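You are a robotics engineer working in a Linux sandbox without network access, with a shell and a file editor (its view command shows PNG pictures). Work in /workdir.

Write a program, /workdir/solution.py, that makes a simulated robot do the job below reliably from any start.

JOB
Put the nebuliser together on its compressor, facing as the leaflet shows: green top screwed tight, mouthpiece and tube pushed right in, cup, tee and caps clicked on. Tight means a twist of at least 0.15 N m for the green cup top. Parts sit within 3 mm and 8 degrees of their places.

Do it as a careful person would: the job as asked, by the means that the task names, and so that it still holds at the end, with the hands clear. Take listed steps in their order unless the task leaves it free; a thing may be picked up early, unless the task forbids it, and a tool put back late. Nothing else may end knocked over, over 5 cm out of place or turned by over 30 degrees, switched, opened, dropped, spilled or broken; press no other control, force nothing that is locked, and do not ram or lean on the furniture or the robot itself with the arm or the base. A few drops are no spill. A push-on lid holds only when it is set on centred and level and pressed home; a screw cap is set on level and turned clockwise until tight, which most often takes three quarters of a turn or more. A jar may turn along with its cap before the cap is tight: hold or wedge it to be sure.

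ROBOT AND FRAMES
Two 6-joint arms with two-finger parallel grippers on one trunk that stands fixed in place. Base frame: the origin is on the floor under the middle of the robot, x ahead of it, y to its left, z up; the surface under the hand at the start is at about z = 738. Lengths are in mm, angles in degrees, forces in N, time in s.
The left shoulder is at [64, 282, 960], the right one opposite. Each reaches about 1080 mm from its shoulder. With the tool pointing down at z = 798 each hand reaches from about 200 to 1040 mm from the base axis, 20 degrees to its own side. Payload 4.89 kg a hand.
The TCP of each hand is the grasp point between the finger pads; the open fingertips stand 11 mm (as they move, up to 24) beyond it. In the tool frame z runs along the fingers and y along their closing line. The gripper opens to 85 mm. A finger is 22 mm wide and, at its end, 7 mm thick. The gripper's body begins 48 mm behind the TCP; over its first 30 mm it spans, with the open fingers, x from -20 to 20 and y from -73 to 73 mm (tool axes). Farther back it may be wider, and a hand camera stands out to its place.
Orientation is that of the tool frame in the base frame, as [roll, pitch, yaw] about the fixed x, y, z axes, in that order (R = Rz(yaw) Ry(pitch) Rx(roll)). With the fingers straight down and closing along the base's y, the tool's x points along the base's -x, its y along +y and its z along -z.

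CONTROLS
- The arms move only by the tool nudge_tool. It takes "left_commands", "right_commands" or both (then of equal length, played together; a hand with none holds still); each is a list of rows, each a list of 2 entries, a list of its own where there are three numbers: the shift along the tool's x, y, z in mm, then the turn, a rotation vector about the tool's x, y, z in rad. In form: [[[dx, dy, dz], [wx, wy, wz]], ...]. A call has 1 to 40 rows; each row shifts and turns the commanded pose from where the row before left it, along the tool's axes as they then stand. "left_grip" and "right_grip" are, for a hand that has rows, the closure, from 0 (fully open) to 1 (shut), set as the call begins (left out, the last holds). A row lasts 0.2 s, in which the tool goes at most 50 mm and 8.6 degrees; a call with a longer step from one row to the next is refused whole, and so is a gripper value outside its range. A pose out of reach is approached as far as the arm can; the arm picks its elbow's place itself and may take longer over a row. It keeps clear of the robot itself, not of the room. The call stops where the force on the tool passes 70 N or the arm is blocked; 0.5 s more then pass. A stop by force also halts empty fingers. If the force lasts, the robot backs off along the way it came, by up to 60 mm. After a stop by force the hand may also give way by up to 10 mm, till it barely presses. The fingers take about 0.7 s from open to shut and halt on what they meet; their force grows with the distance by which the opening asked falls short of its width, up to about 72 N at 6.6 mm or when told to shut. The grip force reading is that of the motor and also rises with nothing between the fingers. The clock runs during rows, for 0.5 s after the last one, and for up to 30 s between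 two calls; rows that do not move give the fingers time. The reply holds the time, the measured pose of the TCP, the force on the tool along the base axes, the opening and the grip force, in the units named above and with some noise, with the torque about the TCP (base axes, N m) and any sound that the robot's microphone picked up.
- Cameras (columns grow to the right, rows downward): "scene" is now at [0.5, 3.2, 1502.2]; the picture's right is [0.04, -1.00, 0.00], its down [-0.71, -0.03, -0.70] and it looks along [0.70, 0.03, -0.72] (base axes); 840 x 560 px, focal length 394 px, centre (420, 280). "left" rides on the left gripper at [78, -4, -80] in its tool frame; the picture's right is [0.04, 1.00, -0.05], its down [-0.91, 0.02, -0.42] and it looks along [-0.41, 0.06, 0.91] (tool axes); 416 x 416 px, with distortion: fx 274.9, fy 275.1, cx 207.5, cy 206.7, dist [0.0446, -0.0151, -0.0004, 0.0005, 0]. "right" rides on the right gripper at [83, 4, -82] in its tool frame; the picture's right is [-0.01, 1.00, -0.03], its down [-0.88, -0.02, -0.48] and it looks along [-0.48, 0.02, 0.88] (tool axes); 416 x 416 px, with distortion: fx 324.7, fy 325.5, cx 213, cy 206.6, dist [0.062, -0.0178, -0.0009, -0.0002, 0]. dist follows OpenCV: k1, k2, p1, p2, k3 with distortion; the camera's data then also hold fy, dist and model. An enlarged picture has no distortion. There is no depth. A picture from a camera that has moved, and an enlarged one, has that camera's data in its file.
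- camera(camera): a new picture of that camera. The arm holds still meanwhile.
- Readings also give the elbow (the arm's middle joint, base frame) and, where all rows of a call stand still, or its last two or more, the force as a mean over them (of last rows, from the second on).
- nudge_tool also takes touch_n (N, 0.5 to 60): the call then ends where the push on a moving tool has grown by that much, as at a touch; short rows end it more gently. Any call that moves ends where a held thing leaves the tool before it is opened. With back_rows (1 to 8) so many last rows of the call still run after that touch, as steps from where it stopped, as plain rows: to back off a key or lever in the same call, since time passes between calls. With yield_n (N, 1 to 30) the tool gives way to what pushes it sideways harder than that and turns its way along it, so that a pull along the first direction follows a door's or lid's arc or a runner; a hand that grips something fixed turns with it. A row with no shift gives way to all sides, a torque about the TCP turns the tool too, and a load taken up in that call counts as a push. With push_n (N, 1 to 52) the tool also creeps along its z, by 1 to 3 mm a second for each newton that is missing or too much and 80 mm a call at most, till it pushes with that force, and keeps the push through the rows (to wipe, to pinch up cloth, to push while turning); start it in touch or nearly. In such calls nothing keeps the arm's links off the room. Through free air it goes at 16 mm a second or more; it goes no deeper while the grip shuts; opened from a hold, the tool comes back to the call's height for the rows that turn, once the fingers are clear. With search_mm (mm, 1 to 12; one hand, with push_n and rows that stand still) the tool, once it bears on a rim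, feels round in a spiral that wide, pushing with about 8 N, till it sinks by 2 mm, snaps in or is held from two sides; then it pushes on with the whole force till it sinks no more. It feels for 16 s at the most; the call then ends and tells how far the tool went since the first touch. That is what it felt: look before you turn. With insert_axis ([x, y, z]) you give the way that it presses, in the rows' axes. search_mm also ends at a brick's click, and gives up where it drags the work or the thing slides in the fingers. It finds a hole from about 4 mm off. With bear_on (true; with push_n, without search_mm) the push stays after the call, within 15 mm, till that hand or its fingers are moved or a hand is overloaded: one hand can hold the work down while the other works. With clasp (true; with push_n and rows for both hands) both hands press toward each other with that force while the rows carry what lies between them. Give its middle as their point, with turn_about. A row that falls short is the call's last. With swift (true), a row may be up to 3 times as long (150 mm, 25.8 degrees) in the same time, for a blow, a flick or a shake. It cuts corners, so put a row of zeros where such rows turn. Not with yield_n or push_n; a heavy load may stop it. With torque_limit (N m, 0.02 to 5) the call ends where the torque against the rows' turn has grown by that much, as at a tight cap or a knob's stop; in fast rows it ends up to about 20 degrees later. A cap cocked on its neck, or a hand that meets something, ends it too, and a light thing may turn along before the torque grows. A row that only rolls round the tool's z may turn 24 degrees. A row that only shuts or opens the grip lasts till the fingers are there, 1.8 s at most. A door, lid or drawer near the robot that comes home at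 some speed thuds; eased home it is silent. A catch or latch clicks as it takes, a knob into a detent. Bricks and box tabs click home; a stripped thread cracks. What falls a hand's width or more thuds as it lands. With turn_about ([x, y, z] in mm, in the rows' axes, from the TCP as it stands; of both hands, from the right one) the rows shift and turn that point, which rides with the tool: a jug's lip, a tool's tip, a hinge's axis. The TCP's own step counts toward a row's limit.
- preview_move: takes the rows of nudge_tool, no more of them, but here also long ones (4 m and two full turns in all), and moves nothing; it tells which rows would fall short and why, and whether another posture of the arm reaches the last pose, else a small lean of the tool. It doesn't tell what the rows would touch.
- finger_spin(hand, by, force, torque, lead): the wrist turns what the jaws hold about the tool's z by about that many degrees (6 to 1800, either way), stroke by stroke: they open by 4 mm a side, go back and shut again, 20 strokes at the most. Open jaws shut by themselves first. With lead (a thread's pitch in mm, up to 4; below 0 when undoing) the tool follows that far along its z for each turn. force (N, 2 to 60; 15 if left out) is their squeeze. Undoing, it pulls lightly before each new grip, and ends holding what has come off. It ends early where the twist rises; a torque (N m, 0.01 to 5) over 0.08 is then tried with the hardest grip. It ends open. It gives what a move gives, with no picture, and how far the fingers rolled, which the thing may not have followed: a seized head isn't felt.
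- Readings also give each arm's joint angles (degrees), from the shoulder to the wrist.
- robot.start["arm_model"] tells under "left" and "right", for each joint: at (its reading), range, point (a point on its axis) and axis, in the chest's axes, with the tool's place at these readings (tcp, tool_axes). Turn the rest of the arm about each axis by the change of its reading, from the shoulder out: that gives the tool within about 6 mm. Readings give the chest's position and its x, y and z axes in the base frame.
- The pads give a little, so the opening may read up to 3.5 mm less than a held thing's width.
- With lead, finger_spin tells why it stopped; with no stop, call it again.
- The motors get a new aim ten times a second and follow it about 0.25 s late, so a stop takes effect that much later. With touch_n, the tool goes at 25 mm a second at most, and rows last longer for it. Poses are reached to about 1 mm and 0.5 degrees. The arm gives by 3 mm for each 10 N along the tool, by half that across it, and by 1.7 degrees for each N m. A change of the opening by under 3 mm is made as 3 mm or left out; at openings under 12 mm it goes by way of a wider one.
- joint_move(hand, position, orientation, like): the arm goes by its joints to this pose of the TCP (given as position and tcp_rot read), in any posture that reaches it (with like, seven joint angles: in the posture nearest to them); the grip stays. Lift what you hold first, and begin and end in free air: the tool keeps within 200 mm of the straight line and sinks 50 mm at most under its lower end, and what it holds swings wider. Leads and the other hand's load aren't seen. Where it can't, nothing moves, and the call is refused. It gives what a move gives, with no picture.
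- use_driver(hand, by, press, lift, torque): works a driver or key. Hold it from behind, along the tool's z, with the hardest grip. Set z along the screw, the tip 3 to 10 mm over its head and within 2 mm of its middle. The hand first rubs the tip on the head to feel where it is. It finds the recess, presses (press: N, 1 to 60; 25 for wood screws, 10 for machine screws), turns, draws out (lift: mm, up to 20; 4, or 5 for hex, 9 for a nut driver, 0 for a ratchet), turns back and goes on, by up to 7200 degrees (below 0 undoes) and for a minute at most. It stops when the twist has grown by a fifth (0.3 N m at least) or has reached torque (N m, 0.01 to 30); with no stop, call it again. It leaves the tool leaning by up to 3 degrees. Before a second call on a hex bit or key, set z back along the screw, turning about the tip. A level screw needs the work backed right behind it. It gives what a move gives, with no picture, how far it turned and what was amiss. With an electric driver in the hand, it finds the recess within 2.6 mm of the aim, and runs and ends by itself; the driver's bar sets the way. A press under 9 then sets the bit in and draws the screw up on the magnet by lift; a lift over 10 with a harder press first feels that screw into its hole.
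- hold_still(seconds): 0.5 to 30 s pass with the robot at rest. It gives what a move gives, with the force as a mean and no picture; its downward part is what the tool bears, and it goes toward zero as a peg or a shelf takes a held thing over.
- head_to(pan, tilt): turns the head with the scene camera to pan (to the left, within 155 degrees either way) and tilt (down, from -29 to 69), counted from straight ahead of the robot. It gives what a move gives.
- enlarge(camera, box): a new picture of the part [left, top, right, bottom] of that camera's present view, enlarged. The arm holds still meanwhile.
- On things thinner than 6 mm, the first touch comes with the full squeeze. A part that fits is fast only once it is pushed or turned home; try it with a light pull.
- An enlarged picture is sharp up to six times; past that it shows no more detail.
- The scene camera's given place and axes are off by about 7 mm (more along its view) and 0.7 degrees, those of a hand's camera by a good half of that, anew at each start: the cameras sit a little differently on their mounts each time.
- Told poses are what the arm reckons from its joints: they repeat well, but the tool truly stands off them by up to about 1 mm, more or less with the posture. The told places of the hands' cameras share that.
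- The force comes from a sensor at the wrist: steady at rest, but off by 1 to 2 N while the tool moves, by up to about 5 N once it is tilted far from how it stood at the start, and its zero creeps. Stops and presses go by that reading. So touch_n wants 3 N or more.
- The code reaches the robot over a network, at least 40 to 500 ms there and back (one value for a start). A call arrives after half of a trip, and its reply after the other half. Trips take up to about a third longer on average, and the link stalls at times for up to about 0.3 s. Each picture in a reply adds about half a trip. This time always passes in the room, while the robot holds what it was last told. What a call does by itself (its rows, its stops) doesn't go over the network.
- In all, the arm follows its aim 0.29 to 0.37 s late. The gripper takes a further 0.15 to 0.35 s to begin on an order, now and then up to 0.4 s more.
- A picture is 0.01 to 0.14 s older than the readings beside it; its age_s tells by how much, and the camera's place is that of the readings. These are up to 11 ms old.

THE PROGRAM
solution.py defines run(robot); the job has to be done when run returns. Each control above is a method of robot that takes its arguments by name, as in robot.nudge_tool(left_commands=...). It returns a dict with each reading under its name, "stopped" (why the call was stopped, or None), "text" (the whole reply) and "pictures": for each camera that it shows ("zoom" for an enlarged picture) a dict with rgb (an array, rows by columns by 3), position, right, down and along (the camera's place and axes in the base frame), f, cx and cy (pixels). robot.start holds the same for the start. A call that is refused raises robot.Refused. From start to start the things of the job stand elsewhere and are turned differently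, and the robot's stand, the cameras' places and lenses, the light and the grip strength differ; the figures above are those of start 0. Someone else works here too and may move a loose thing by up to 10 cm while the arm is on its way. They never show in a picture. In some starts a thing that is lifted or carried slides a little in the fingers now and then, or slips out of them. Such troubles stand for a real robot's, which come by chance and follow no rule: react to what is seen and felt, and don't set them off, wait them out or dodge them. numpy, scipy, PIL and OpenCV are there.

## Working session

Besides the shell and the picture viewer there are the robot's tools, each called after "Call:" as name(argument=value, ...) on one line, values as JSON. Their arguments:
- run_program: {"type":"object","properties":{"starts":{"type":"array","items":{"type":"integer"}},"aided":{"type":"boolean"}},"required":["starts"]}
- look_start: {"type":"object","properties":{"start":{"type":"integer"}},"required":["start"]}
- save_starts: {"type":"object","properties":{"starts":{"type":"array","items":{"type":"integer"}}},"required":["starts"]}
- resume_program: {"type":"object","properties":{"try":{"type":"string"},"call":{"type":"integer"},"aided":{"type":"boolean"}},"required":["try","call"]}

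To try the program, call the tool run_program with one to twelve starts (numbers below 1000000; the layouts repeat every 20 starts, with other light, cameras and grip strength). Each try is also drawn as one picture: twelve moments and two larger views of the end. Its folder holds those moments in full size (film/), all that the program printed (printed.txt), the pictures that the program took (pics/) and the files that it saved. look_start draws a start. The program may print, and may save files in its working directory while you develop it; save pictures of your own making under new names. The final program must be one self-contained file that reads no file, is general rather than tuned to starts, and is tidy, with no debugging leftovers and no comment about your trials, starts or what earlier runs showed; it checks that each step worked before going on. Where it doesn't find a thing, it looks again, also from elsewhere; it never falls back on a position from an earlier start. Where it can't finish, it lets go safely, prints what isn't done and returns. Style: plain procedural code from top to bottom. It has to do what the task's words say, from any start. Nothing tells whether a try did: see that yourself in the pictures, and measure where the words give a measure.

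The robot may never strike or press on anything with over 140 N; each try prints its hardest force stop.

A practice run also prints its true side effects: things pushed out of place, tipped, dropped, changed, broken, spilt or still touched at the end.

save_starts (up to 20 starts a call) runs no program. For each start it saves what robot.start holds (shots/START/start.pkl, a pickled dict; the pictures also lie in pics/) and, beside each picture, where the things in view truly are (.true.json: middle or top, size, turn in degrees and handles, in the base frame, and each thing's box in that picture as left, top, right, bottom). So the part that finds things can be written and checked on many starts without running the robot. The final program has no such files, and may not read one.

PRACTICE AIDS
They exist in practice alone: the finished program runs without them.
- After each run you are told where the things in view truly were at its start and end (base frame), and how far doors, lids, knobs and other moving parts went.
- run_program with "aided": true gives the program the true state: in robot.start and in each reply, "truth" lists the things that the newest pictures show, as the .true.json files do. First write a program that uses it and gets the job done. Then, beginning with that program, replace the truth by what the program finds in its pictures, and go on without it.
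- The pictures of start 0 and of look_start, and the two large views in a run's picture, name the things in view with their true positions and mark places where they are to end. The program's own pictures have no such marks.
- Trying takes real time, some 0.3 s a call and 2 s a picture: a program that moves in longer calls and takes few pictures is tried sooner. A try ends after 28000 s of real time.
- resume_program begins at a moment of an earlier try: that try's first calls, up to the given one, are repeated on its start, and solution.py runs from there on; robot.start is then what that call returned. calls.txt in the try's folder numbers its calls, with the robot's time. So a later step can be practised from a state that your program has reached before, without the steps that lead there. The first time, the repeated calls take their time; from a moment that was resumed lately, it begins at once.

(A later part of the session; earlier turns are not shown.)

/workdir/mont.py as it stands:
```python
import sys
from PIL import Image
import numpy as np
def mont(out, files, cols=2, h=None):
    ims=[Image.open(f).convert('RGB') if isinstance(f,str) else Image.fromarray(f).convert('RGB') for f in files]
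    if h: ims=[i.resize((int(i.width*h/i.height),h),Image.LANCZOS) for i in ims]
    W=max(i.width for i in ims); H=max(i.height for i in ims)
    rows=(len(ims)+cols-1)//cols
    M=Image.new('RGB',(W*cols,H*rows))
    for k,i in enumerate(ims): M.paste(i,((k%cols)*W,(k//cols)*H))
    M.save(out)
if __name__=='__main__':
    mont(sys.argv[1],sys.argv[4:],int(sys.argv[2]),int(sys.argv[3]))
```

```bash
cd /workdir && cat dev/p1_arm.py
```

```text
# ---------------------------------------------------------------- the arms and what is in their way

def call(control, **arguments):
    reply = getattr(job['robot'], control)(**arguments)
    if 'left_position' in reply:
        job['readings'] = reply
    return reply


def reading(hand, name):
    return np.array(job['readings'][f'{hand}_{name}'], float)


def tool_pose(hand):
    return reading(hand, 'position'), Rotation.from_euler('xyz', reading(hand, 'tcp_rot'), degrees=True).as_matrix()


def arm_lengths(hand):
    model = job['robot'].start['arm_model'][hand]
    p, axis = np.array(model['point']), np.array(model['axis'])
    return {'base': p[0] + job['robot'].start['chest position'], 'offset': (p[5] - p[0]) @ axis[1],
            'upper': norm(np.cross(p[3] - p[1], axis[1])), 'fore': norm(p[4] - p[3]),
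            'wrist': abs((p[6] - p[5]) @ axis[5]), 'tool': abs((model['tcp'] - p[5]) @ axis[6]),
            'range': np.array(model['range'])[[0, 1, 3, 4, 5, 6]]}


def posture(hand, pose):
    """Joint angles and the links as balls (x, y, z, radius) for a tool pose; None if out of reach."""
    arm, side, (P, R) = job['arm'][hand], SIDE[hand], pose
    z = R[:, 2]
    wrist = P - z * arm['tool']
    w = wrist - arm['base']
    if np.hypot(w[0], w[1]) < abs(arm['offset']) + 60:
        return None
    heading = np.arctan2(w[1], w[0]) - np.arcsin(arm['offset'] / np.hypot(w[0], w[1]))
    ahead = np.array([np.cos(heading), np.sin(heading), 0])
    across = np.array([-ahead[1], ahead[0], 0])
    pitch = np.arctan2(-z @ ahead, -z[2])
    link = np.cos(pitch) * ahead - np.sin(pitch) * UP
    out, up = (w - arm['wrist'] * link) @ np.array([ahead, UP]).T
    cosine = (out ** 2 + up ** 2 - arm['upper'] ** 2 - arm['fore'] ** 2) / (2 * arm['upper'] * arm['fore'])
    if abs(cosine) > 0.975 or abs(z @ across) > 0.94:
        return None
    bend = np.arccos(cosine)
    lift = np.arctan2(out, up) - np.arctan2(arm['fore'] * np.sin(bend), arm['upper'] + arm['fore'] * cosine)
    angles = np.degrees([-side * heading, lift, bend, lift + bend - pitch, np.pi / 2 + np.arcsin(side * z @ across),
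                         -side * np.arctan2(link @ R[:, 1], -link @ R[:, 0])])
    if np.any(angles < arm['range'][:, 0] + 6) or np.any(angles > arm['range'][:, 1] - 8):
        return None
    elbow = arm['base'] + arm['upper'] * (np.sin(lift) * ahead + np.cos(lift) * UP)
    fore_end = arm['base'] + out * ahead + up * UP
    balls = [(*(elbow + (fore_end - elbow) * t), 58) for t in np.linspace(0, 1, 7)]
    balls += [(*(fore_end + across * arm['offset'] * t), 55) for t in (-0.2, 0.5, 1)]
    balls += [(*(wrist - link * (arm['wrist'] + 30)), 52), (*wrist, 55), (*(wrist - z * 30), 52)]
    return angles, np.array(balls)


def tip_reach(gap):
    """How far the fingertips stand beyond the TCP at this opening."""
    return np.interp(gap, [0, 25, 47, 65, 85], [24, 23.7, 21.7, 18, 11])


def hand_balls(pose, gap):
    """The gripper and its camera as balls."""
    half, tip = gap / 2, tip_reach(gap)
    finger = [(x, half + 3.5, tip - 3.6, 3.8) for x in (-7.5, 0, 7.5)]
    finger += [(x, half + 7, tip - back, 7.3) for x in (-4.5, 4.5) for back in (11, 19, 27, 35)]
    finger += [(0, half + 12, tip - 47, 14), (0, half + 23, tip - 50, 13), (0, half / 2 + 42, tip / 2 - 63, 17),
               (0, half / 2 + 12, -52, 19), (0, half / 4 + 50, -82, 17)]
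    body = [(0, 0, -70, 22), (0, 24, -88, 22), (0, -24, -88, 22), (80, 2, -100, 22), (55, 2, -122, 15),
            (-42, 0, -100, 20)] + [(0, 0, z, 42) for z in (-130, -160, -190)]
    balls = np.vstack([finger, np.array(finger) * [1, -1, 1, 1], body])
    return np.c_[balls[:, :3] @ pose[1].T + pose[0], balls[:, 3]]


def size_of(name):
    """Length and greatest radius of a part."""
    return np.max(SECTIONS[name] + (TEE_PEG if name == 'tee' else []), axis=0) * job['scale']


def middle_of(name, pose):
    return pose[0] + pose[1][:, 2] * size_of(name)[0] / 2


def blocks_of(name, pose):
    P, R = pose
    s = job['scale']
    if name == 'compressor':
        return [block(P + R @ CASE_MIDDLE * s, R, CASE_HALF * s - [8, 8, 0], 8),
                block(P + R @ [-41, -42, -14] * s, R, np.array([11, 30, 23]) * s),
                block(P + UP * 4 * s, R, [0, 0, 4 * s], 18.5 * s), block(P + UP * 10 * s, R, [0, 0, 10 * s], 5 * s),
                block(P + R @ SOCKET_AT * s, R, [0, 0, 9.5 * s], 12.5 * s)]
    length, radius = size_of(name)
    solids = [block(middle_of(name, pose), R, [0, 0, length / 2], radius)]
    if name == 'tee':
        solids.append(block(P + R[:, 2] * TEE_PIPE_HEIGHT * s, R[:, [1, 2, 0]], [0, 0, 31.1 * s], 14.2 * s))
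    return solids


def obstacles(but=()):
    things = [b for name, pose in job['poses'].items() if name not in but for b in blocks_of(name, pose)]
    return things + [b for name, b in job['room'].items() if name not in but]


def load_balls(hand, pose):
    if not job['held'][hand]:
        return np.zeros((0, 4))
    name, in_hand = job['held'][hand]
    return np.array([(*(middle + axes[:, 2] * t * max(half[2] - 0.6 * radius, 0)), radius * 1.1)
                     for middle, axes, half, radius in blocks_of(name, compose(pose, in_hand))
                     for t in np.linspace(-1, 1, 5)])


def arm_balls(hand, pose, gap):
    found = posture(hand, pose)
    return None if found is None else np.vstack([hand_balls(pose, gap), found[1]])


def ball_gap(a, b):
    return (norm(a[:, None, :3] - b[None, :, :3]) - a[:, None, 3] - b[None, :, 3]).min()


def room_left(balls, solids):
    return min((block_distance(solid, balls[:, :3]) - balls[:, 3]).min() for solid in solids)


def clearance(hand, pose, gap=None, but=(), loaded=False):
    """Least distance of the arm in this pose from the room, the things and the other arm."""
    balls = arm_balls(hand, pose, reading(hand, 'finger_gap') if gap is None else gap)
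    if balls is None:
        return -999.0
    balls[:, 3] += np.clip(balls[:, 3] - 10, 0, 45) * 0.3
    if loaded:
        balls = np.vstack([balls, load_balls(hand, pose)])
    other = arm_balls(OTHER[hand], job['aim'][OTHER[hand]], reading(OTHER[hand], 'finger_gap'))
    return min(room_left(balls, obstacles(but)), 999.0 if other is None else ball_gap(balls, other) - 10)


# ---------------------------------------------------------------- moving

def send(hand, poses, **options):
    """Take the tool through poses, a row each."""
    for first in range(0, len(poses), 40):
        rows = []
        for P, R in poses[first:first + 40]:
            P0, R0 = job['aim'][hand]
            rows.append([(R0.T @ (P - P0)).tolist(), rotvec(R0.T @ R).tolist()])
            job['aim'][hand] = P, R
        reply = call('nudge_tool', **{f'{hand}_commands': rows}, **options)
        off = compose(inverse(job['aim'][hand]), tool_pose(hand))
        free = norm(reading(hand, 'wrist_force')) < 8
        if reply['stopped'] or 'push_n' in options or free and (norm(off[0]) > 2 or norm(rotvec(off[1])) > 0.017):
            job['aim'][hand] = tool_pose(hand)
        if reply['stopped']:
            break
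    return reply


def line(a, b, step=45.0, degrees=7.5):
    w = rotvec(b[1] @ a[1].T)
    n = int(max(norm(b[0] - a[0]) / step, np.degrees(norm(w)) / degrees)) + 1
    return [(a[0] + (b[0] - a[0]) * t, rotation(w * t) @ a[1]) for t in np.arange(1, n + 1) / n]


def glide(hand, pose, step=20.0, **options):
    return send(hand, line(job['aim'][hand], pose, step), **options)


def shift(hand, by, step=20.0, **options):
    return glide(hand, shifted(job['aim'][hand], by), step, **options)


def stay(hand, rows=2, **options):
    return send(hand, [job['aim'][hand]] * rows, **options)


def set_gap(hand, gap):
    return stay(hand, 1, **{f'{hand}_grip': float(np.clip(1 - gap / FULL_GAP, 0, 1))})


def settle(hand, pose, within=0.45):
    """Go straight to a pose and trim what the joints' friction leaves over."""
    glide(hand, pose)
    for _ in range(4):
        P, R = tool_pose(hand)
        w = rotvec(pose[1] @ R.T)
        if norm(pose[0] - P) < within and norm(w) < 0.008:
            break
        glide(hand, (job['aim'][hand][0] + (pose[0] - P) * 0.7, rotation(w * 0.5) @ job['aim'][hand][1]))


def ease(hand, axis):
    """Draw back against axis till the tool hardly presses."""
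    for _ in range(5):
        push = -reading(hand, 'wrist_force') @ axis
        if push < 3:
            break
        shift(hand, -axis * 0.36 * push, 4)
    job['aim'][hand] = tool_pose(hand)


def leg(hand, a, b):
    """A straight way between two poses, with the roll going the way round that the wrist allows."""
    ends = [posture(hand, pose) for pose in (a, b)]
    if None in ends:
        return None if ends[1] is None else line(a, b)
    tilt = rotvec(swing(a[1][:, 2], b[1][:, 2]))
    roll = np.degrees(rotvec((rotation(tilt) @ a[1]).T @ b[1])[2])
    by_joints = SIDE[hand] * ((ends[1][0][0] - ends[0][0][0]) - (ends[1][0][5] - ends[0][0][5]))
    roll += 360 * np.round((by_joints - roll) / 360)
    step = 30 if job['held'][hand] else 45
    n = int(max(norm(b[0] - a[0]) / step, np.hypot(np.degrees(norm(tilt)), roll) / 8)) + 1
    return [(a[0] + (b[0] - a[0]) * t, rotation(tilt * t) @ a[1] @ turn(UP, roll * t)) for t in np.arange(1, n + 1) / n]


def route(hand, goal):
    """The lowest clear way to a pose: straight, or over a height, or round by the arm's resting place."""
    here = job['aim'][hand]
    ends = [(pose[0], min(clearance(hand, pose, loaded=True) - 3, 10)) for pose in (here, goal)]
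    ways = [[goal]]
    for rise in (60, 130, 200, 270, 340):
        over = [shifted(pose, UP * max(job['table'] + rise - pose[0][2], 0)) for pose in (here, goal)]
        ways.append(over + [goal])
    ways += [[way[0], resting_pose(hand), way[1], goal] for way in ways[2:]]
    for way in ways:
        legs = [leg(hand, a, b) for a, b in zip([here] + way, way)]
        if None in legs:
            continue
        poses = [pose for part in legs for pose in part]
        if all(clearance(hand, pose, loaded=True) > min(min(c + 0.15 * norm((pose[0] - P)[:2]) for P, c in ends), 25)
               for pose in poses):
            return poses
    return None


def travel(hand, goal):
    for _ in range(2):
        poses = route(hand, goal)
        if poses is None:
            raise Setback(f'no clear way for the {hand} hand')
        reply = send(hand, poses)
        if reply['stopped']:
            raise Setback(f"the {hand} hand was stopped: {reply['stopped']}")
        if norm(tool_pose(hand)[0] - goal[0]) < 3:
            return
    raise Setback(f'the {hand} hand fell short')


def resting_pose(hand):
    return np.array([400.0, 300 * SIDE[hand] - 30, job['table'] + 330]), pointing_down()


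def rest(hand):
    if norm(job['aim'][hand][0] - resting_pose(hand)[0]) > 20:
        travel(hand, resting_pose(hand))
```

```bash
cd /workdir && cat dev/p2_fit.py && cat dev/dbg.py
```

```text
# ---------------------------------------------------------------- pictures, and fitting shapes to their edges

def lathe(section, axes=np.eye(3), at=(0, 0, 0), flat=([0], [1])):
    """A solid turned from a section, with a map of which (radius, height) lie inside it."""
    section = np.array(section, float)
    filled = cv2.fillPoly(np.zeros((150, 800), np.uint8), [np.round((section + [35, 0]) * 5).astype(np.int32)], 1)
    return {'section': np.vstack([section, section[:1]]), 'axes': axes, 'at': np.array(at, float), 'flat': flat,
            'inside': cv2.erode(filled, np.ones((3, 3))) > 0}


def surface(body, t, a):
    """Points of a turned solid, t corners along its section and at the angle a round it."""
    z, r = (np.interp(t % (len(column) - 1), np.arange(len(column)), column) + 0 * a for column in body['section'].T)
    return np.stack([r * np.cos(a), r * np.sin(a) * np.interp(z, *body['flat']), z], -1) @ body['axes'].T + body['at']


def surface_frame(body, t, a):
    """Points, directions round and along the section, and normals."""
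    X = surface(body, t, a)
    around, along = unit(surface(body, t, a + 1e-3) - X), unit(surface(body, t + 1e-3, a) - X)
    return X, around, along, unit(np.cross(around, along))


def make_shape(name):
    """A thing's solids, with its rims, its sides and its printed lines sampled."""
    lines = []
    if name == 'compressor':
        bodies = [lathe(SPIGOT), lathe(SOCKET, at=SOCKET_AT)]
        for x, half, y0, y1 in VENTS:
            lines += [[(x + dx, y, 0), EY] for dx in (-half, half) for y in np.linspace(y0 + 2, y1 - 2, 9)]
            lines += [[(x + dx, y, 0), EX] for dx in (-0.5, 0, 0.5) for y in (y0, y1)]
    else:
        bodies = [lathe(SECTIONS[name], flat=BILL) if name == 'mouthpiece' else lathe(SECTIONS[name])]
    if name == 'tee':
        bodies += [lathe(TEE_PEG), lathe(TEE_PIPE, np.eye(3)[:, [1, 2, 0]], (0, 0, TEE_PIPE_HEIGHT))]
    rims, sides, rings = [], [], []
    for body in bodies:
        section = body['section']
        for i, (z, r) in enumerate(section[:-1]):
            a = np.linspace(0, 2 * np.pi, int(5 * r), endpoint=False)
            rims.append(np.stack([*surface_frame(body, i, a)[:2], surface_frame(body, i - 0.02, a)[3],
                                  surface_frame(body, i + 0.02, a)[3]], 1))
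            n = int(abs(section[i + 1, 0] - z) / 1.25)
            if n > 1 and r > 0:
                X, _, along, normal = surface_frame(body, i + (np.arange(n)[:, None] + 0.5) / n,
                                                    np.linspace(0, 2 * np.pi, 49))
                sides.append(np.stack([X, along, normal], 2))
                rings.append(surface(body, np.array([[i], [i + 1]]), np.arange(16) * np.pi / 8).reshape(-1, 3))
    return {'bodies': bodies, 'rims': np.vstack(rims), 'sides': np.vstack(sides), 'rings': np.array(rings),
            'lines': np.array(lines, float).reshape(-1, 2, 3)}


def outline(shape, eye):
    """The edge points seen from eye, their directions and weights, in the shape's own frame."""
    X, T, before, after = shape['rims'].transpose(1, 0, 2)
    front = [((eye - X) * normal).sum(1) > 0 for normal in (before, after)]
    weight = np.where(front[0] != front[1], 1, 0.35 * (front[0] & ((before * after).sum(1) < 0.85)))
    sides = shape['sides']
    facing = ((eye - sides[:, :, 0]) * sides[:, :, 2]).sum(2)
    i, j = np.nonzero(facing[:, 1:] * facing[:, :-1] < 0)
    share = (facing[i, j] / (facing[i, j] - facing[i, j + 1]))[:, None, None]
    more = np.vstack([(sides[i, j] * (1 - share) + sides[i, j + 1] * share)[:, :2], shape['lines']])
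    X, T = np.vstack([X[weight > 0], more[:, 0]]), np.vstack([T[weight > 0], more[:, 1]])
    weight = np.r_[weight[weight > 0], np.ones(len(more))]
    rays = X[:, None] + unit(eye - X)[:, None] * (0.6 + np.linspace(0, 1, 36) ** 1.5 * 60)[:, None]
    seen = np.ones(len(X), bool)
    for body in shape['bodies']:
        q = (rays - body['at']) @ body['axes']
        r = np.hypot(q[..., 0], q[..., 1] / np.interp(q[..., 2], *body['flat']))
        seen &= ~body['inside'][np.minimum(r * 5 + 0.5, 149).astype(int),
                                np.clip(q[..., 2] * 5 + 175.5, 0, 799).astype(int)].any(1)
    return X[seen], T[seen], weight[seen]


def camera_pose(shot):
    """Where the camera stood, with its mounting error taken out."""
    error = job['camera error'][shot['camera']]
    return compose(shot['told'], (error[:3], rotation(error[3:])))


def project(shot, points):
    C, A = camera_pose(shot)
    q = (points - C) @ A
    return q[..., :2] / np.maximum(q[..., 2:], 1) * shot['f'] + [shot['cx'] - 0.5, shot['cy'] - 0.5]


def on_level(shot, pixels, height):
    """Where the rays of these pixels meet a level plane."""
    C, A = camera_pose(shot)
    q = (np.asarray(pixels, float) - [shot['cx'] - 0.5, shot['cy'] - 0.5]) / shot['f']
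    rays = q @ A[:, :2].T + A[:, 2]
    return C + rays * ((height - C[2]) / rays[..., 2:])


def hidden(shot, points):
    """Which points the robot's own hands cover in a picture."""
    C = camera_pose(shot)[0]
    to_balls, rays = shot['balls'][:, :3] - C, unit(points - C)
    depth = rays @ to_balls.T
    return ((depth > 0) & (depth < norm(points - C)[..., None] + shot['balls'][:, 3])
            & (norm(to_balls) ** 2 - depth ** 2 < (shot['balls'][:, 3] + 0.3) ** 2) & (norm(to_balls) > 60)).any(-1)


def as_shot(camera, picture):
    told = np.array(picture['position']), np.array([picture[k] for k in ('right', 'down', 'along')]).T
    return {'camera': camera, 'told': told, 'f': picture['f'], 'cx': picture['cx'], 'cy': picture['cy'],
            'rgb': picture['rgb'], 'log': cv2.GaussianBlur(np.log(picture['rgb'].astype(np.float32) + 20), (0, 0), 1.0),
            'balls': np.vstack([hand_balls(tool_pose(hand), reading(hand, 'finger_gap')) for hand in HANDS])}


def close_up(hand, point, width):
    """An enlarged picture from a hand's camera, about width mm wide at point."""
    lens = dict(job['lens'][hand], told=compose(tool_pose(hand), job['mount'][hand]))
    side = lens['rgb'].shape[0]
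    half = min(lens['f'] * width / 2 / norm(point - lens['told'][0]), side / 2 - 1)
    u, v = np.clip(project(lens, point), half, side - half)
    box = [float(edge) for edge in (u - half, v - half, u + half, v + half)]
    return as_shot(hand, call('enlarge', camera=hand, box=box)['pictures']['zoom'])


def sample(image, pixels):
    pixels = pixels.astype(np.float32)
    return cv2.remap(image, pixels[..., 0], pixels[..., 1], cv2.INTER_LINEAR, borderMode=cv2.BORDER_REPLICATE)


def nearest_edges(shot, pixels, normals, spread):
    """For each pixel, the way along its normal to the edges near it, and how sure that is."""
    step = max(0.5, spread / 6)
    along = np.arange(-18, 19) * step
    grid = pixels[:, None] + normals[:, None] * along[:, None]
    reach = normals[:, None] * max(0.6 * step, 0.9)
    rise = norm(sample(shot['log'], grid + reach) - sample(shot['log'], grid - reach))
    a, b, c = rise[:, :-2], rise[:, 1:-1], rise[:, 2:]
    offset = along[1:-1] + step * np.clip(0.5 * (a - c) / (a - 2 * b + c - 1e-9), -0.5, 0.5)
    weight = ((b > a) & (b >= c) & (b > 0.04)) * b ** 2 / (b ** 2 + 0.12 ** 2) * np.exp(-0.5 * (offset / spread) ** 2)
    total = weight.sum(1)
    return (weight * offset).sum(1) / (total + 1e-9), total / (total + 0.15)


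def edge_terms(name, pose, shot, spread):
    """Edge points of a thing, which way and how far (mm) the picture wants each moved, sureness and weight."""
    P, R = pose
    C, A = camera_pose(shot)
    X, T, weight = outline(job['shapes'][name], (C - P) @ R / job['scale'])
    X, T = X @ R.T * job['scale'] + P, T @ R.T
    pixels = project(shot, X)
    weight = weight * ((pixels > 3) & (pixels < np.array(shot['rgb'].shape[1::-1]) - 4)).all(1) * ~hidden(shot, X)
    across = np.cross(X - C, T)
    across /= norm(across @ A[:, :2])[:, None] + 1e-9
    per_mm = shot['f'] / np.maximum((X - C) @ A[:, 2], 1)
    offset, sure = nearest_edges(shot, pixels, across @ A[:, :2], max(spread * np.median(per_mm), 0.8))
    return X, across, offset / per_mm, sure, weight


def fit(name, pose, shots, spreads=(3, 2, 1.5, 1, 0.7, 0.5, 0.35), firm=np.full(6, 0.01), axes=np.eye(3)):
    """Move a pose till the thing's edges lie on the pictures'; also gives the share of them that was found.

    firm tells how hard the given pose is kept, along and about the columns of axes.
    """
    P, R = pose
    hub = UP * size_of(name)[0] / 2 if name in SECTIONS else np.zeros(3)
    frame = np.kron(np.eye(2), axes)
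    keep = frame @ np.diag(np.asarray(firm) * [1, 1, 1, 400, 400, 400]) @ frame.T
    for spread in spreads:
        X, across, offset, sure, weight = map(np.concatenate, zip(*[edge_terms(name, (P, R), shot, spread)
                                                                    for shot in shots]))
        centre = P + R @ hub
        J = np.c_[across, np.cross(X - centre, across)]
        back = np.r_[pose[0] + pose[1] @ hub - centre, rotvec(pose[1] @ R.T)]
        damping = np.diag([0.5, 0.5, 0.5, 100, 100, 100])
        move = np.linalg.solve(J.T @ (J * (sure * weight)[:, None]) + keep + damping,
                               J.T @ (sure * weight * offset) * 1.2 + keep @ back)
        R = rotation(move[3:]) @ R
        P = centre + move[:3] - R @ hub
    return (P, R), (sure * weight).sum() / (weight.sum() + 5)


def viewpoint(hand, point, yaw, lean, distance):
    """The tool pose from which the hand's camera has point in its middle."""
    R = pointing_down(yaw, lean)
    place, axes = job['mount'][hand]
    return point - R @ (axes[:, 2] * distance + place), R


def heading_to(hand, point):
    d = point - job['arm'][hand]['base']
    return np.degrees(np.arctan2(d[1], d[0]))


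def look_from(hand, point, width, yaw, lean, distance):
    """A close-up of point from the nearest clear place to the one asked for; yaw counts from the arm's heading."""
    for more, less, other in ((0, 1, 0), (40, 1, 0), (0, 0.6, 10), (80, 0.6, 10), (0, 0.3, 20), (60, -0.6, 20),
                              (140, 0.3, 10), (0, 0, 35), (100, 0, 35), (200, 0, 25)):
        pose = viewpoint(hand, point, heading_to(hand, point) + yaw * less, min(lean + other, 35), distance + more)
        if clearance(hand, pose, loaded=True) > 20 and route(hand, pose):
            travel(hand, pose)
            stay(hand, 1)
            return close_up(hand, point, width)
    raise Setback(f'the {hand} camera gets no view')


def calibrate(shots, spreads):
    """Fit the compressor's place, the kit's scale and the hand cameras' mounting errors to pictures of its top."""
    keep = np.r_[np.zeros(5), [1, 1, 1, 1e5, 1e5, 1e5] * 2]
    for spread in spreads:
        P, R = job['poses']['compressor']
        errors = np.r_[np.zeros(5), job['camera error']['left'], job['camera error']['right']]
        H, g, found = np.diag(keep + 1e-3), -keep * errors, []
        for shot in shots:
            X, across, offset, sure, weight = edge_terms('compressor', (P, R), shot, spread)
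            C, A = camera_pose(shot)
            J = np.zeros((len(X), 17))
            J[:, :5] = np.c_[across, np.cross(X - P, across)[:, 2], ((X - P) * across).sum(1)]
            first = 5 + 6 * HANDS.index(shot['camera'])
            J[:, first:first + 6] = -np.c_[across @ A, np.cross(X - C, across) @ A]
            H += J.T @ (J * (sure * weight)[:, None])
            g += J.T @ (sure * weight * offset)
            found.append((sure * weight).sum() / (weight.sum() + 5))
        move = np.linalg.solve(H, g)
        job['poses']['compressor'] = P + move[:3], rotation(UP * move[3]) @ R
        job['scale'] *= 1 + move[4]
        job['camera error']['left'] = job['camera error']['left'] + move[5:11]
        job['camera error']['right'] = job['camera error']['right'] + move[11:]
    return min(found)


# ---- development only
import pickle, time as _time
np.set_printoptions(precision=2,suppress=True,linewidth=170)
TN={'felt filter':'filter','blue jet baffle':'baffle','filter cover':'cover','orange valve cap':'cap','nebuliser cup':'cup','green cup top':'top','white tee piece':'tee','mouthpiece':'mouthpiece','ribbed tube':'tube','nebuliser compressor':'compressor'}
STD=('left_','right_','time_s','chest','head pan','left joints','right joints')
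def extra(r): return ' | '.join(l for l in r['text'].split('\n') if not l.startswith(STD))
def rep(tag,hand,r):
    print(tag,reading(hand,'position'),'F',reading(hand,'wrist_force'),'T',reading(hand,'wrist_torque'),'gap',reading(hand,'finger_gap'),reading(hand,'finger_force'),'::',extra(r))
def dump(fn):
    pickle.dump({k:v for k,v in job.items() if k not in('robot','shapes')},open(fn,'wb'))

_send=send
def send(hand,poses,**o):
    r=_send(hand,poses,**o)
    d=tool_pose(hand)[0]-poses[-1][0]
    if not o and norm(d)>2.5: print('OFF',hand,len(poses),d,np.degrees(rotvec(tool_pose(hand)[1]@poses[-1][1].T)),r[hand+'_joint angles'],extra(r))
    return r
def resume(robot,fn):
    import sys; sys.stdout=open('log.txt','w',buffering=1)
    job.update(pickle.load(open(fn,'rb'))); job['robot']=robot
    job['shapes'] = {name: make_shape(name) for name in [*SECTIONS, 'compressor']}
    call('hold_still',seconds=.5); job['aim']={h:tool_pose(h) for h in HANDS}
```

```bash
cd /workdir && cat dev/e4.py && cat dev/e5.py && cat dev/e6.py
```

```text
def begin(robot):
    job.clear()
    job.update({'robot': robot, 'readings': robot.start, 'scale': 1.0, 'table': 740.0, 'poses': {}, 'room': {},
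                'held': dict.fromkeys(HANDS), 'camera error': {c: np.zeros(6) for c in HANDS + ('scene',)}})
    job['shapes'] = {name: make_shape(name) for name in [*SECTIONS, 'compressor']}
    job['arm'] = {hand: arm_lengths(hand) for hand in HANDS}
    job['aim'] = {hand: tool_pose(hand) for hand in HANDS}
    job['lens'] = {c: as_shot(c, p) for c, p in robot.start['pictures'].items()}
    job['mount'] = {hand: compose(inverse(tool_pose(hand)), job['lens'][hand]['told']) for hand in HANDS}
LEVEL=[.01,.01,.01,1e4,1e4,.01]
def from_truth():
    T={TN[t['name']]:t for t in job['robot'].start['truth'] if t['name'] in TN}
    job['scale']=s=T['compressor']['size'][0]/185.1; job['table']=T['compressor']['foot_top_z'][0]
    job['room']['table']=block([700,0,job['table']-50],np.eye(3),[900,900,50])
    job['room']['wall']=block([700,700,1000],np.eye(3),[900,100,900])
    for n,t in T.items():
        R=turn(UP,t['yaw']); c=np.array(t['centre'])
        if n=='compressor': job['poses'][n]=(np.r_[(c+R@[-26,-3,0]*s)[:2],job['table']+70*s],R); continue
        if n in('mouthpiece','tube'): R=R@turn(EY,90)@turn(UP,90)
        elif t['tilt']: R=R@turn(EX,t['tilt'])
        job['poses'][n]=(c-R[:,2]*size_of(n)[0]/2,R)
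def calib():
    shots=[]
    for h in HANDS: rest(h)
    for h in HANDS:
        X=compose(job['poses']['compressor'],(np.array([25,25,0.]),np.eye(3)))[0]
        for v in[(0,-20,380),(-80,-10,170),(0,30,190),(80,15,330)]: shots.append(look_from(h,X,190,*v))
        rest(h)
    print('cal',calibrate(shots,[4,4,3,3,3,2,2,1.5,1.5,1,1,.7,.5,.4,.4]),job['scale'],job['camera error'],job['poses']['compressor'][0])
GR={'filter':(8.8,10.5),'cover':(16.1,8),'cup':(19.5,22),'baffle':(6.6,33.5),'top':(23.3,2),'cap':(11.2,2.5)}
def pick(n,h):
    s=job['scale']; X=middle_of(n,job['poses'][n])
    set_gap(h,85)
    sh=[look_from(h,X,80,*v) for v in((-50,0,190),(40,0,190))]
    job['poses'][n],q=fit(n,job['poses'][n],sh,firm=LEVEL); print(n,'fit',job['poses'][n][0],q)
    r,tip=GR[n]; w=2*r*s
    P=job['poses'][n][0]+UP*(tip*s+tip_reach(w))
    g=max([(P,pointing_down(y)) for y in range(-90,91,15)],key=lambda g:min(clearance(h,g,w+14,but=(n,'table')),30)-abs(g[1][0,1]))
    set_gap(h,w+14); travel(h,shifted(g,UP*50)); settle(h,g)
    q=fit(n,job['poses'][n],[close_up(h,X,75)],spreads=(1,.5,.35),firm=LEVEL)[1]; print('last look',q)
    if q<.4:
        shift(h,UP*100); t=[t for t in call('camera',camera='scene')['truth']+call('camera',camera=h)['truth'] if TN.get(t['name'])==n][0]
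        job['poses'][n]=(np.r_[t['centre'][:2],job['table']],np.eye(3)); return pick(n,h)
    rep('grip',h,set_gap(h,w-(4 if n=='filter' else 5)))
    job['held'][h]=(n,compose(inverse(tool_pose(h)),job['poses'].pop(n)))
    shift(h,UP*50); stay(h,1)
    pose=compose(tool_pose(h),job['held'][h][1]); sh=close_up(h,middle_of(n,pose),75)
    p2,q=fit(n,pose,[sh],spreads=(1.5,1,.7,.5,.35,.3)); ih=compose(inverse(tool_pose(h)),p2)
    print(' in hand',job['held'][h][1][0],ih[0],ih[1][:,2],q)
    job['held'][h][1][0][1]=0
def put(n,h,seat,rim,force):
    s=job['scale']; C=job['poses']['compressor']; X=C[0]+C[1]@seat*s
    R=pointing_down(0); ih=job['held'][h][1]; g=(X-R@ih[0],R); rim*=s; print('seat tcp',g[0])
    travel(h,shifted(g,UP*(rim+45))); settle(h,shifted(g,UP*(rim+3)))
    close_up(h,X+UP*rim,90); rep('above',h,stay(h,3))
    r=shift(h,-UP*(rim+8),2,touch_n=4); rep('touch',h,r)
    for f in force: rep(f'push{f}',h,stay(h,5,push_n=f))
    if n!='top': ease(h,-UP)
    close_up(h,X+UP*rim,90)
def let_go(n,h):
    job['poses'][n]=compose(tool_pose(h),job['held'][h][1]); job['held'][h]=None
    rep('open',h,set_gap(h,reading(h,'finger_gap')+12)); shift(h,UP*50); set_gap(h,85)
    X=middle_of(n,job['poses'][n]); sh=[look_from(h,X,90,*v) for v in((-50,20,190),(40,20,190))]
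    p,q=fit(n,job['poses'][n],sh); job['poses'][n]=p; rel=compose(inverse(job['poses']['compressor']),p)
    print(n,'SEATED',rel[0]/job['scale'],rel[1][:,2],q)
def run(robot):
    import sys; sys.stdout=open('log.txt','w',buffering=1)
    begin(robot); from_truth(); calib()
    for n,h,seat,rim,force in[('filter','right',SOCKET_AT,10,[4]),('cover','left',SOCKET_AT,22,[8,15,22]),('cup','left',UP*7.8,13,[8,15,22]),('baffle','left',UP*24.6,22,[5,10])]:
        rest(OTHER[h]); pick(n,h); put(n,h,seat,rim,force); let_go(n,h)
    pick('top','left'); put('top','left',UP*47,11,[8])
    dump('job.pkl'); h='left'
    for i in range(5):
        P,R=job['aim'][h]
        rep('turn',h,send(h,[(P,R@turn(UP,5*k)) for k in range(1,7)],push_n=8,torque_limit=.25)); print(S_(h))
    close_up(h,P-UP*30,100)
def S_(h): return job['readings'][h+'_tcp_rot'],job['readings'][h+'_joint angles']

def run(robot):
    resume(robot,'/workdir/runs/011_start2/job.pkl'); h='left'
    done=False
    for stroke in range(4):
        ease(h,-UP); set_gap(h,62); P,R=job['aim'][h]
        send(h,[(P,R@turn(UP,-20*k)) for k in range(1,13)]); rep('grip',h,set_gap(h,44))
        for i in range(8):
            P,R=job['aim'][h]
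            r=send(h,[(P,R@turn(UP,3*k)) for k in range(1,11)],push_n=8,torque_limit=.25); rep('turn',h,r); print(S_(h)[0])
            if r['stopped']: done=True; break
        if done: break
    rep('hold',h,call('hold_still',seconds=1))
    print([(t['name'],t['centre'],t['yaw']) for t in call('camera',camera='scene')['truth'] if 'nebuliser c' in t['name'] or 'top' in t['name']])
    for i in range(4):
        P,R=job['aim'][h]
        rep('more',h,send(h,[(P,R@turn(UP,1.5))]*3)); print(S_(h)[0])
    print([(t['name'],t['centre'],t['yaw']) for t in call('camera',camera='scene')['truth'] if 'nebuliser c' in t['name'] or 'top' in t['name']])
    ease(h,-UP); let_go('top',h); dump('job.pkl')
def grab(n,h,g,w,sq=6):
    set_gap(h,min(w+14,85)); travel(h,shifted(g,UP*60)); settle(h,g)
    X=middle_of(n,job['poses'][n])
    print('last look',fit(n,job['poses'][n],[close_up(h,X,110)],spreads=(1,.5,.35))[1])
    rep('grip',h,set_gap(h,w-sq))
    job['held'][h]=(n,compose(inverse(tool_pose(h)),job['poses'].pop(n)))
    shift(h,UP*50); stay(h,1)
    pose=compose(tool_pose(h),job['held'][h][1]); sh=close_up(h,middle_of(n,pose),110)
    p2,q=fit(n,pose,[sh],spreads=(1.5,1,.7,.5,.35,.3)); ih=compose(inverse(tool_pose(h)),p2)
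    print(' in hand',job['held'][h][1][0],ih[0],np.degrees(rotvec(ih[1]@job['held'][h][1][1].T)),q)
    job['held'][h]=(n,ih)
def see(n,h,flips,w):
    X=middle_of(n,job['poses'][n]); set_gap(h,85)
    sh=[look_from(h,X,w,*v) for v in((-50,0,190),(40,0,190))]
    res=[fit(n,(X-(job['poses'][n][1]@F)[:,2]*size_of(n)[0]/2,job['poses'][n][1]@F),sh) for F in flips]
    print(n,[r[1] for r in res]); job['poses'][n]=max(res,key=lambda r:r[1])[0]
def insert(n,h,seat,axis,rim,forces):
    g=compose(seat,inverse(job['held'][h][1])); print('seat tcp',g[0])
    travel(h,shifted(g,-axis*(rim+35))); settle(h,shifted(g,-axis*(rim+3)))
    close_up(h,seat[0],90); rep('above',h,stay(h,3))
    r=shift(h,axis*(rim+8),2,touch_n=4); rep('touch',h,r)
    for f in forces:
        r=shift(h,axis*f,1); rep('short %.1f'%((g[0]-tool_pose(h)[0])@axis),h,r)
        if 'snap' in r['text'] or (g[0]-tool_pose(h)[0])@axis<-3: break
    ease(h,axis); close_up(h,seat[0],90)
def run(robot):
    resume(robot,'/workdir/runs/012_start2/job.pkl'); h='left'; s=job['scale']; C=job['poses']['compressor']
    see('tee',h,[np.eye(3),turn(EX,-202)],100)
    P,R=job['poses']['tee']; c=P+R[:,2]*TEE_PIPE_HEIGHT*s; w=62.2*s
    z=unit(-R[:,2]-UP); print('z',z)
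    d=(c[2]-job['table']-1.5-11*np.hypot(z[0],z[1]))/-z[2]; print('d',d)
    g=max([(c+z*(d-tip_reach(w)),tool_axes(z,R[:,0]*k)) for k in(1,-1)],key=lambda g:clearance(h,g,85,but=('tee','table'))+g[1][2,0]*10)
    grab('tee',h,g,w)
    up=(np.array([520,230,job['table']]),swing(R[:,2],UP)@R); g=compose(up,inverse(job['held'][h][1]))
    travel(h,shifted(g,UP*50)); settle(h,shifted(g,UP*4)); rep('down',h,shift(h,-UP*8,1,touch_n=3)); print(g[0]); ease(h,-UP); let_go('tee',h)
    P,R=job['poses']['tee']; w=28.6*s
    g=max([(P+UP*(8*s+tip_reach(w)),tool_axes(-UP,R[:,1]*k)) for k in(1,-1)],key=lambda g:-g[1][0,0])
    grab('tee',h,g,w)
    seats=[compose(C,(UP*69*s,turn(UP,a))) for a in(0,180)]
    seat=max(seats,key=lambda p:-compose(p,inverse(job['held'][h][1]))[1][0,0])
    insert('tee',h,seat,-UP,19,[2]*8); let_go('tee',h)
    pick('cap',h); insert('cap',h,(C[0]+UP*118.5*s,pointing_down()@job['held'][h][1][1]),-UP,10,[2]*8); let_go('cap',h)
    rest(h); h='right'
    dump('job1.pkl'); print(job['readings']['time_s'])
    for n,k,at in(('mouthpiece',-1,32),('tube',1,36)):
        see(n,h,[np.eye(3),turn(EX,180)],100 if k<0 else 160)
        P,R=job['poses'][n]; w=26.4*s; c=P+R[:,2]*at*s
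        g=max([(c+UP*(tip_reach(w)-(3 if k<0 else 9)),tool_axes(-UP,np.cross(UP,R[:,2])*j)) for j in(1,-1)],key=lambda g:-g[1][0,0])
        grab(n,h,g,w)
        T=job['poses']['tee']; a=unit(T[1][:,0]*[1,1,0])*np.sign(T[1][:,0]@C[1][:,0])*k
        R=compose(tool_pose(h),job['held'][h][1])[1]; R=swing(R[:,2],R[:,2]*[1,1,0])@R
        seat=(T[0]+UP*TEE_PIPE_HEIGHT*s+a*13.6*s,swing(R[:,2],a)@R)
        insert(n,h,seat,-a,19,[1.5]*12); let_go(n,h)
```

```bash
cd /workdir && cat /tmp/c.py; ls shots/0 shots/0/pics; cat shots/0/pics/*scene.true.json | head -150
```

```text
import pickle, numpy as np, cv2,sys,json
np.set_printoptions(precision=2,suppress=True,linewidth=170)
def P(p,X):
    q=(np.array(X)-p['position'])@np.array([p['right'],p['down'],p['along']]).T; return q[...,:2]/q[...,2:]*p['f']+[p['cx'],p['cy']]
def B(p,u,z):
    d=(u[0]-p['cx'])/p['f']*p['right']+(u[1]-p['cy'])/p['f']*p['down']+p['along']; return p['position']+d*(z-p['position'][2])/d[2]
def feat(c): return np.stack([c.mean(-1),c[...,0]-c[...,1],c[...,2]-c[...,1]],-1)
D={}
for s in range(20):
    d=pickle.load(open(f'shots/{s}/start.pkl','rb'))
    for c,p in d['pictures'].items():
        F=feat(np.log(cv2.GaussianBlur(p['rgb'].astype('f4'),(0,0),.6)+20))
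        for t in json.load(open(f'shots/{s}/pics/000_{c}.true.json'))['things']:
            l,u,r,b=t['box']
            if min(l,u)<14 or r>F.shape[1]-14 or (c!='scene' and b>270): continue
            bg=np.median(np.vstack([F[u-12:b+12,l-12:l-3].reshape(-1,3),F[u-12:b+12,r+3:r+12].reshape(-1,3)]),0)
            x=(F[u:b+1,l:r+1]-bg).reshape(-1,3); m=np.linalg.norm(x[:,1:],axis=1)*2+np.maximum(x[:,0],0)
            D.setdefault((t['name'],c=='scene'),[]).append(np.median(x[m>=np.percentile(m,65)],0)); D.setdefault(('table',c=='scene'),[]).append(bg)
for k in sorted(D): print(k,len(D[k]),*np.percentile(D[k],[5,50,95],axis=0).T)
p=pickle.load(open('shots/0/start.pkl','rb'))['pictures']['scene']
print('floor',B(p,(235,505),0),B(p,(290,402),0),'table',B(p,(142,377),738),B(p,(272,180),738),B(p,(729,433),738))
for z in(950,1000,1050): print(z,B(p,(361,121),z),B(p,(515,128),z))
print(B(p,(361,229),748),B(p,(503,234),748))
for z in(1100,1200,1300): print('rail',z,B(p,(0,203),z),B(p,(240,42),z),B(p,(540,55),z))
shots/0:
pics
start.pkl

shots/0/pics:
000_left.json
000_left.png
000_left.true.json
000_right.json
000_right.png
000_right.true.json
000_scene.json
000_scene.png
000_scene.true.json
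{"time_s": 0.0, "things": [{"name": "nebuliser compressor", "centre": [735.0, -4.0, 781.0], "size": [175.0, 140.0, 86.0], "yaw": -109.0, "tilt": 0, "foot_top_z": [738.0, 824.0], "box": [391, 245, 466, 303]}, {"name": "felt filter", "centre": [886.0, 236.0, 747.0], "size": [17.0, 17.0, 19.0], "yaw": -35.0, "tilt": 0, "foot_top_z": [738.0, 757.0], "box": [344, 239, 350, 248]}, {"name": "blue jet baffle", "centre": [629.0, 154.0, 759.0], "size": [22.0, 22.0, 42.0], "yaw": -164.0, "tilt": 0, "foot_top_z": [738.0, 780.0], "box": [359, 301, 368, 317]}, {"name": "mouthpiece", "centre": [805.0, -335.0, 754.0], "size": [63.0, 27.0, 25.0], "yaw": 44.0, "tilt": 20, "foot_top_z": [731.0, 777.0], "box": [536, 256, 558, 277]}, {"name": "ribbed tube", "centre": [781.0, -188.0, 750.0], "size": [111.0, 25.0, 25.0], "yaw": 7.0, "tilt": 0, "foot_top_z": [738.0, 763.0], "box": [485, 255, 503, 288]}, {"name": "filter cover", "centre": [615.0, -249.0, 749.0], "size": [30.0, 30.0, 23.0], "yaw": 155.0, "tilt": 0, "foot_top_z": [738.0, 761.0], "box": [519, 312, 533, 327]}, {"name": "nebuliser cup", "centre": [609.0, -12.0, 756.0], "size": [37.0, 37.0, 46.0], "yaw": 95.0, "tilt": 90, "foot_top_z": [738.0, 775.0], "box": [420, 309, 440, 324]}, {"name": "green cup top", "centre": [605.0, 326.0, 756.0], "size": [44.0, 44.0, 36.0], "yaw": -103.0, "tilt": 0, "foot_top_z": [738.0, 774.0], "box": [283, 306, 302, 326]}, {"name": "white tee piece", "centre": [892.0, 160.0, 751.0], "size": [59.0, 27.0, 55.0], "yaw": 73.0, "tilt": 101, "foot_top_z": [733.0, 770.0], "box": [362, 235, 384, 250]}, {"name": "orange valve cap", "centre": [852.0, -136.0, 744.0], "size": [21.0, 21.0, 12.0], "yaw": 153.0, "tilt": 0, "foot_top_z": [738.0, 750.0], "box": [470, 252, 477, 260]}]}
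```

```bash
cd /workdir && python3 mont.py /tmp/m.png 2 560 shots/0/pics/000_scene.png shots/3/pics/000_scene.png shots/7/pics/000_scene.png shots/12/pics/000_scene.png; ls runs
```

```text
002_start0
003_start1
004_start2
005_start2
006_start2
007_start2
008_start2
009_start2
010_start2
011_start2
012_start2
013_start2
014_start2
```

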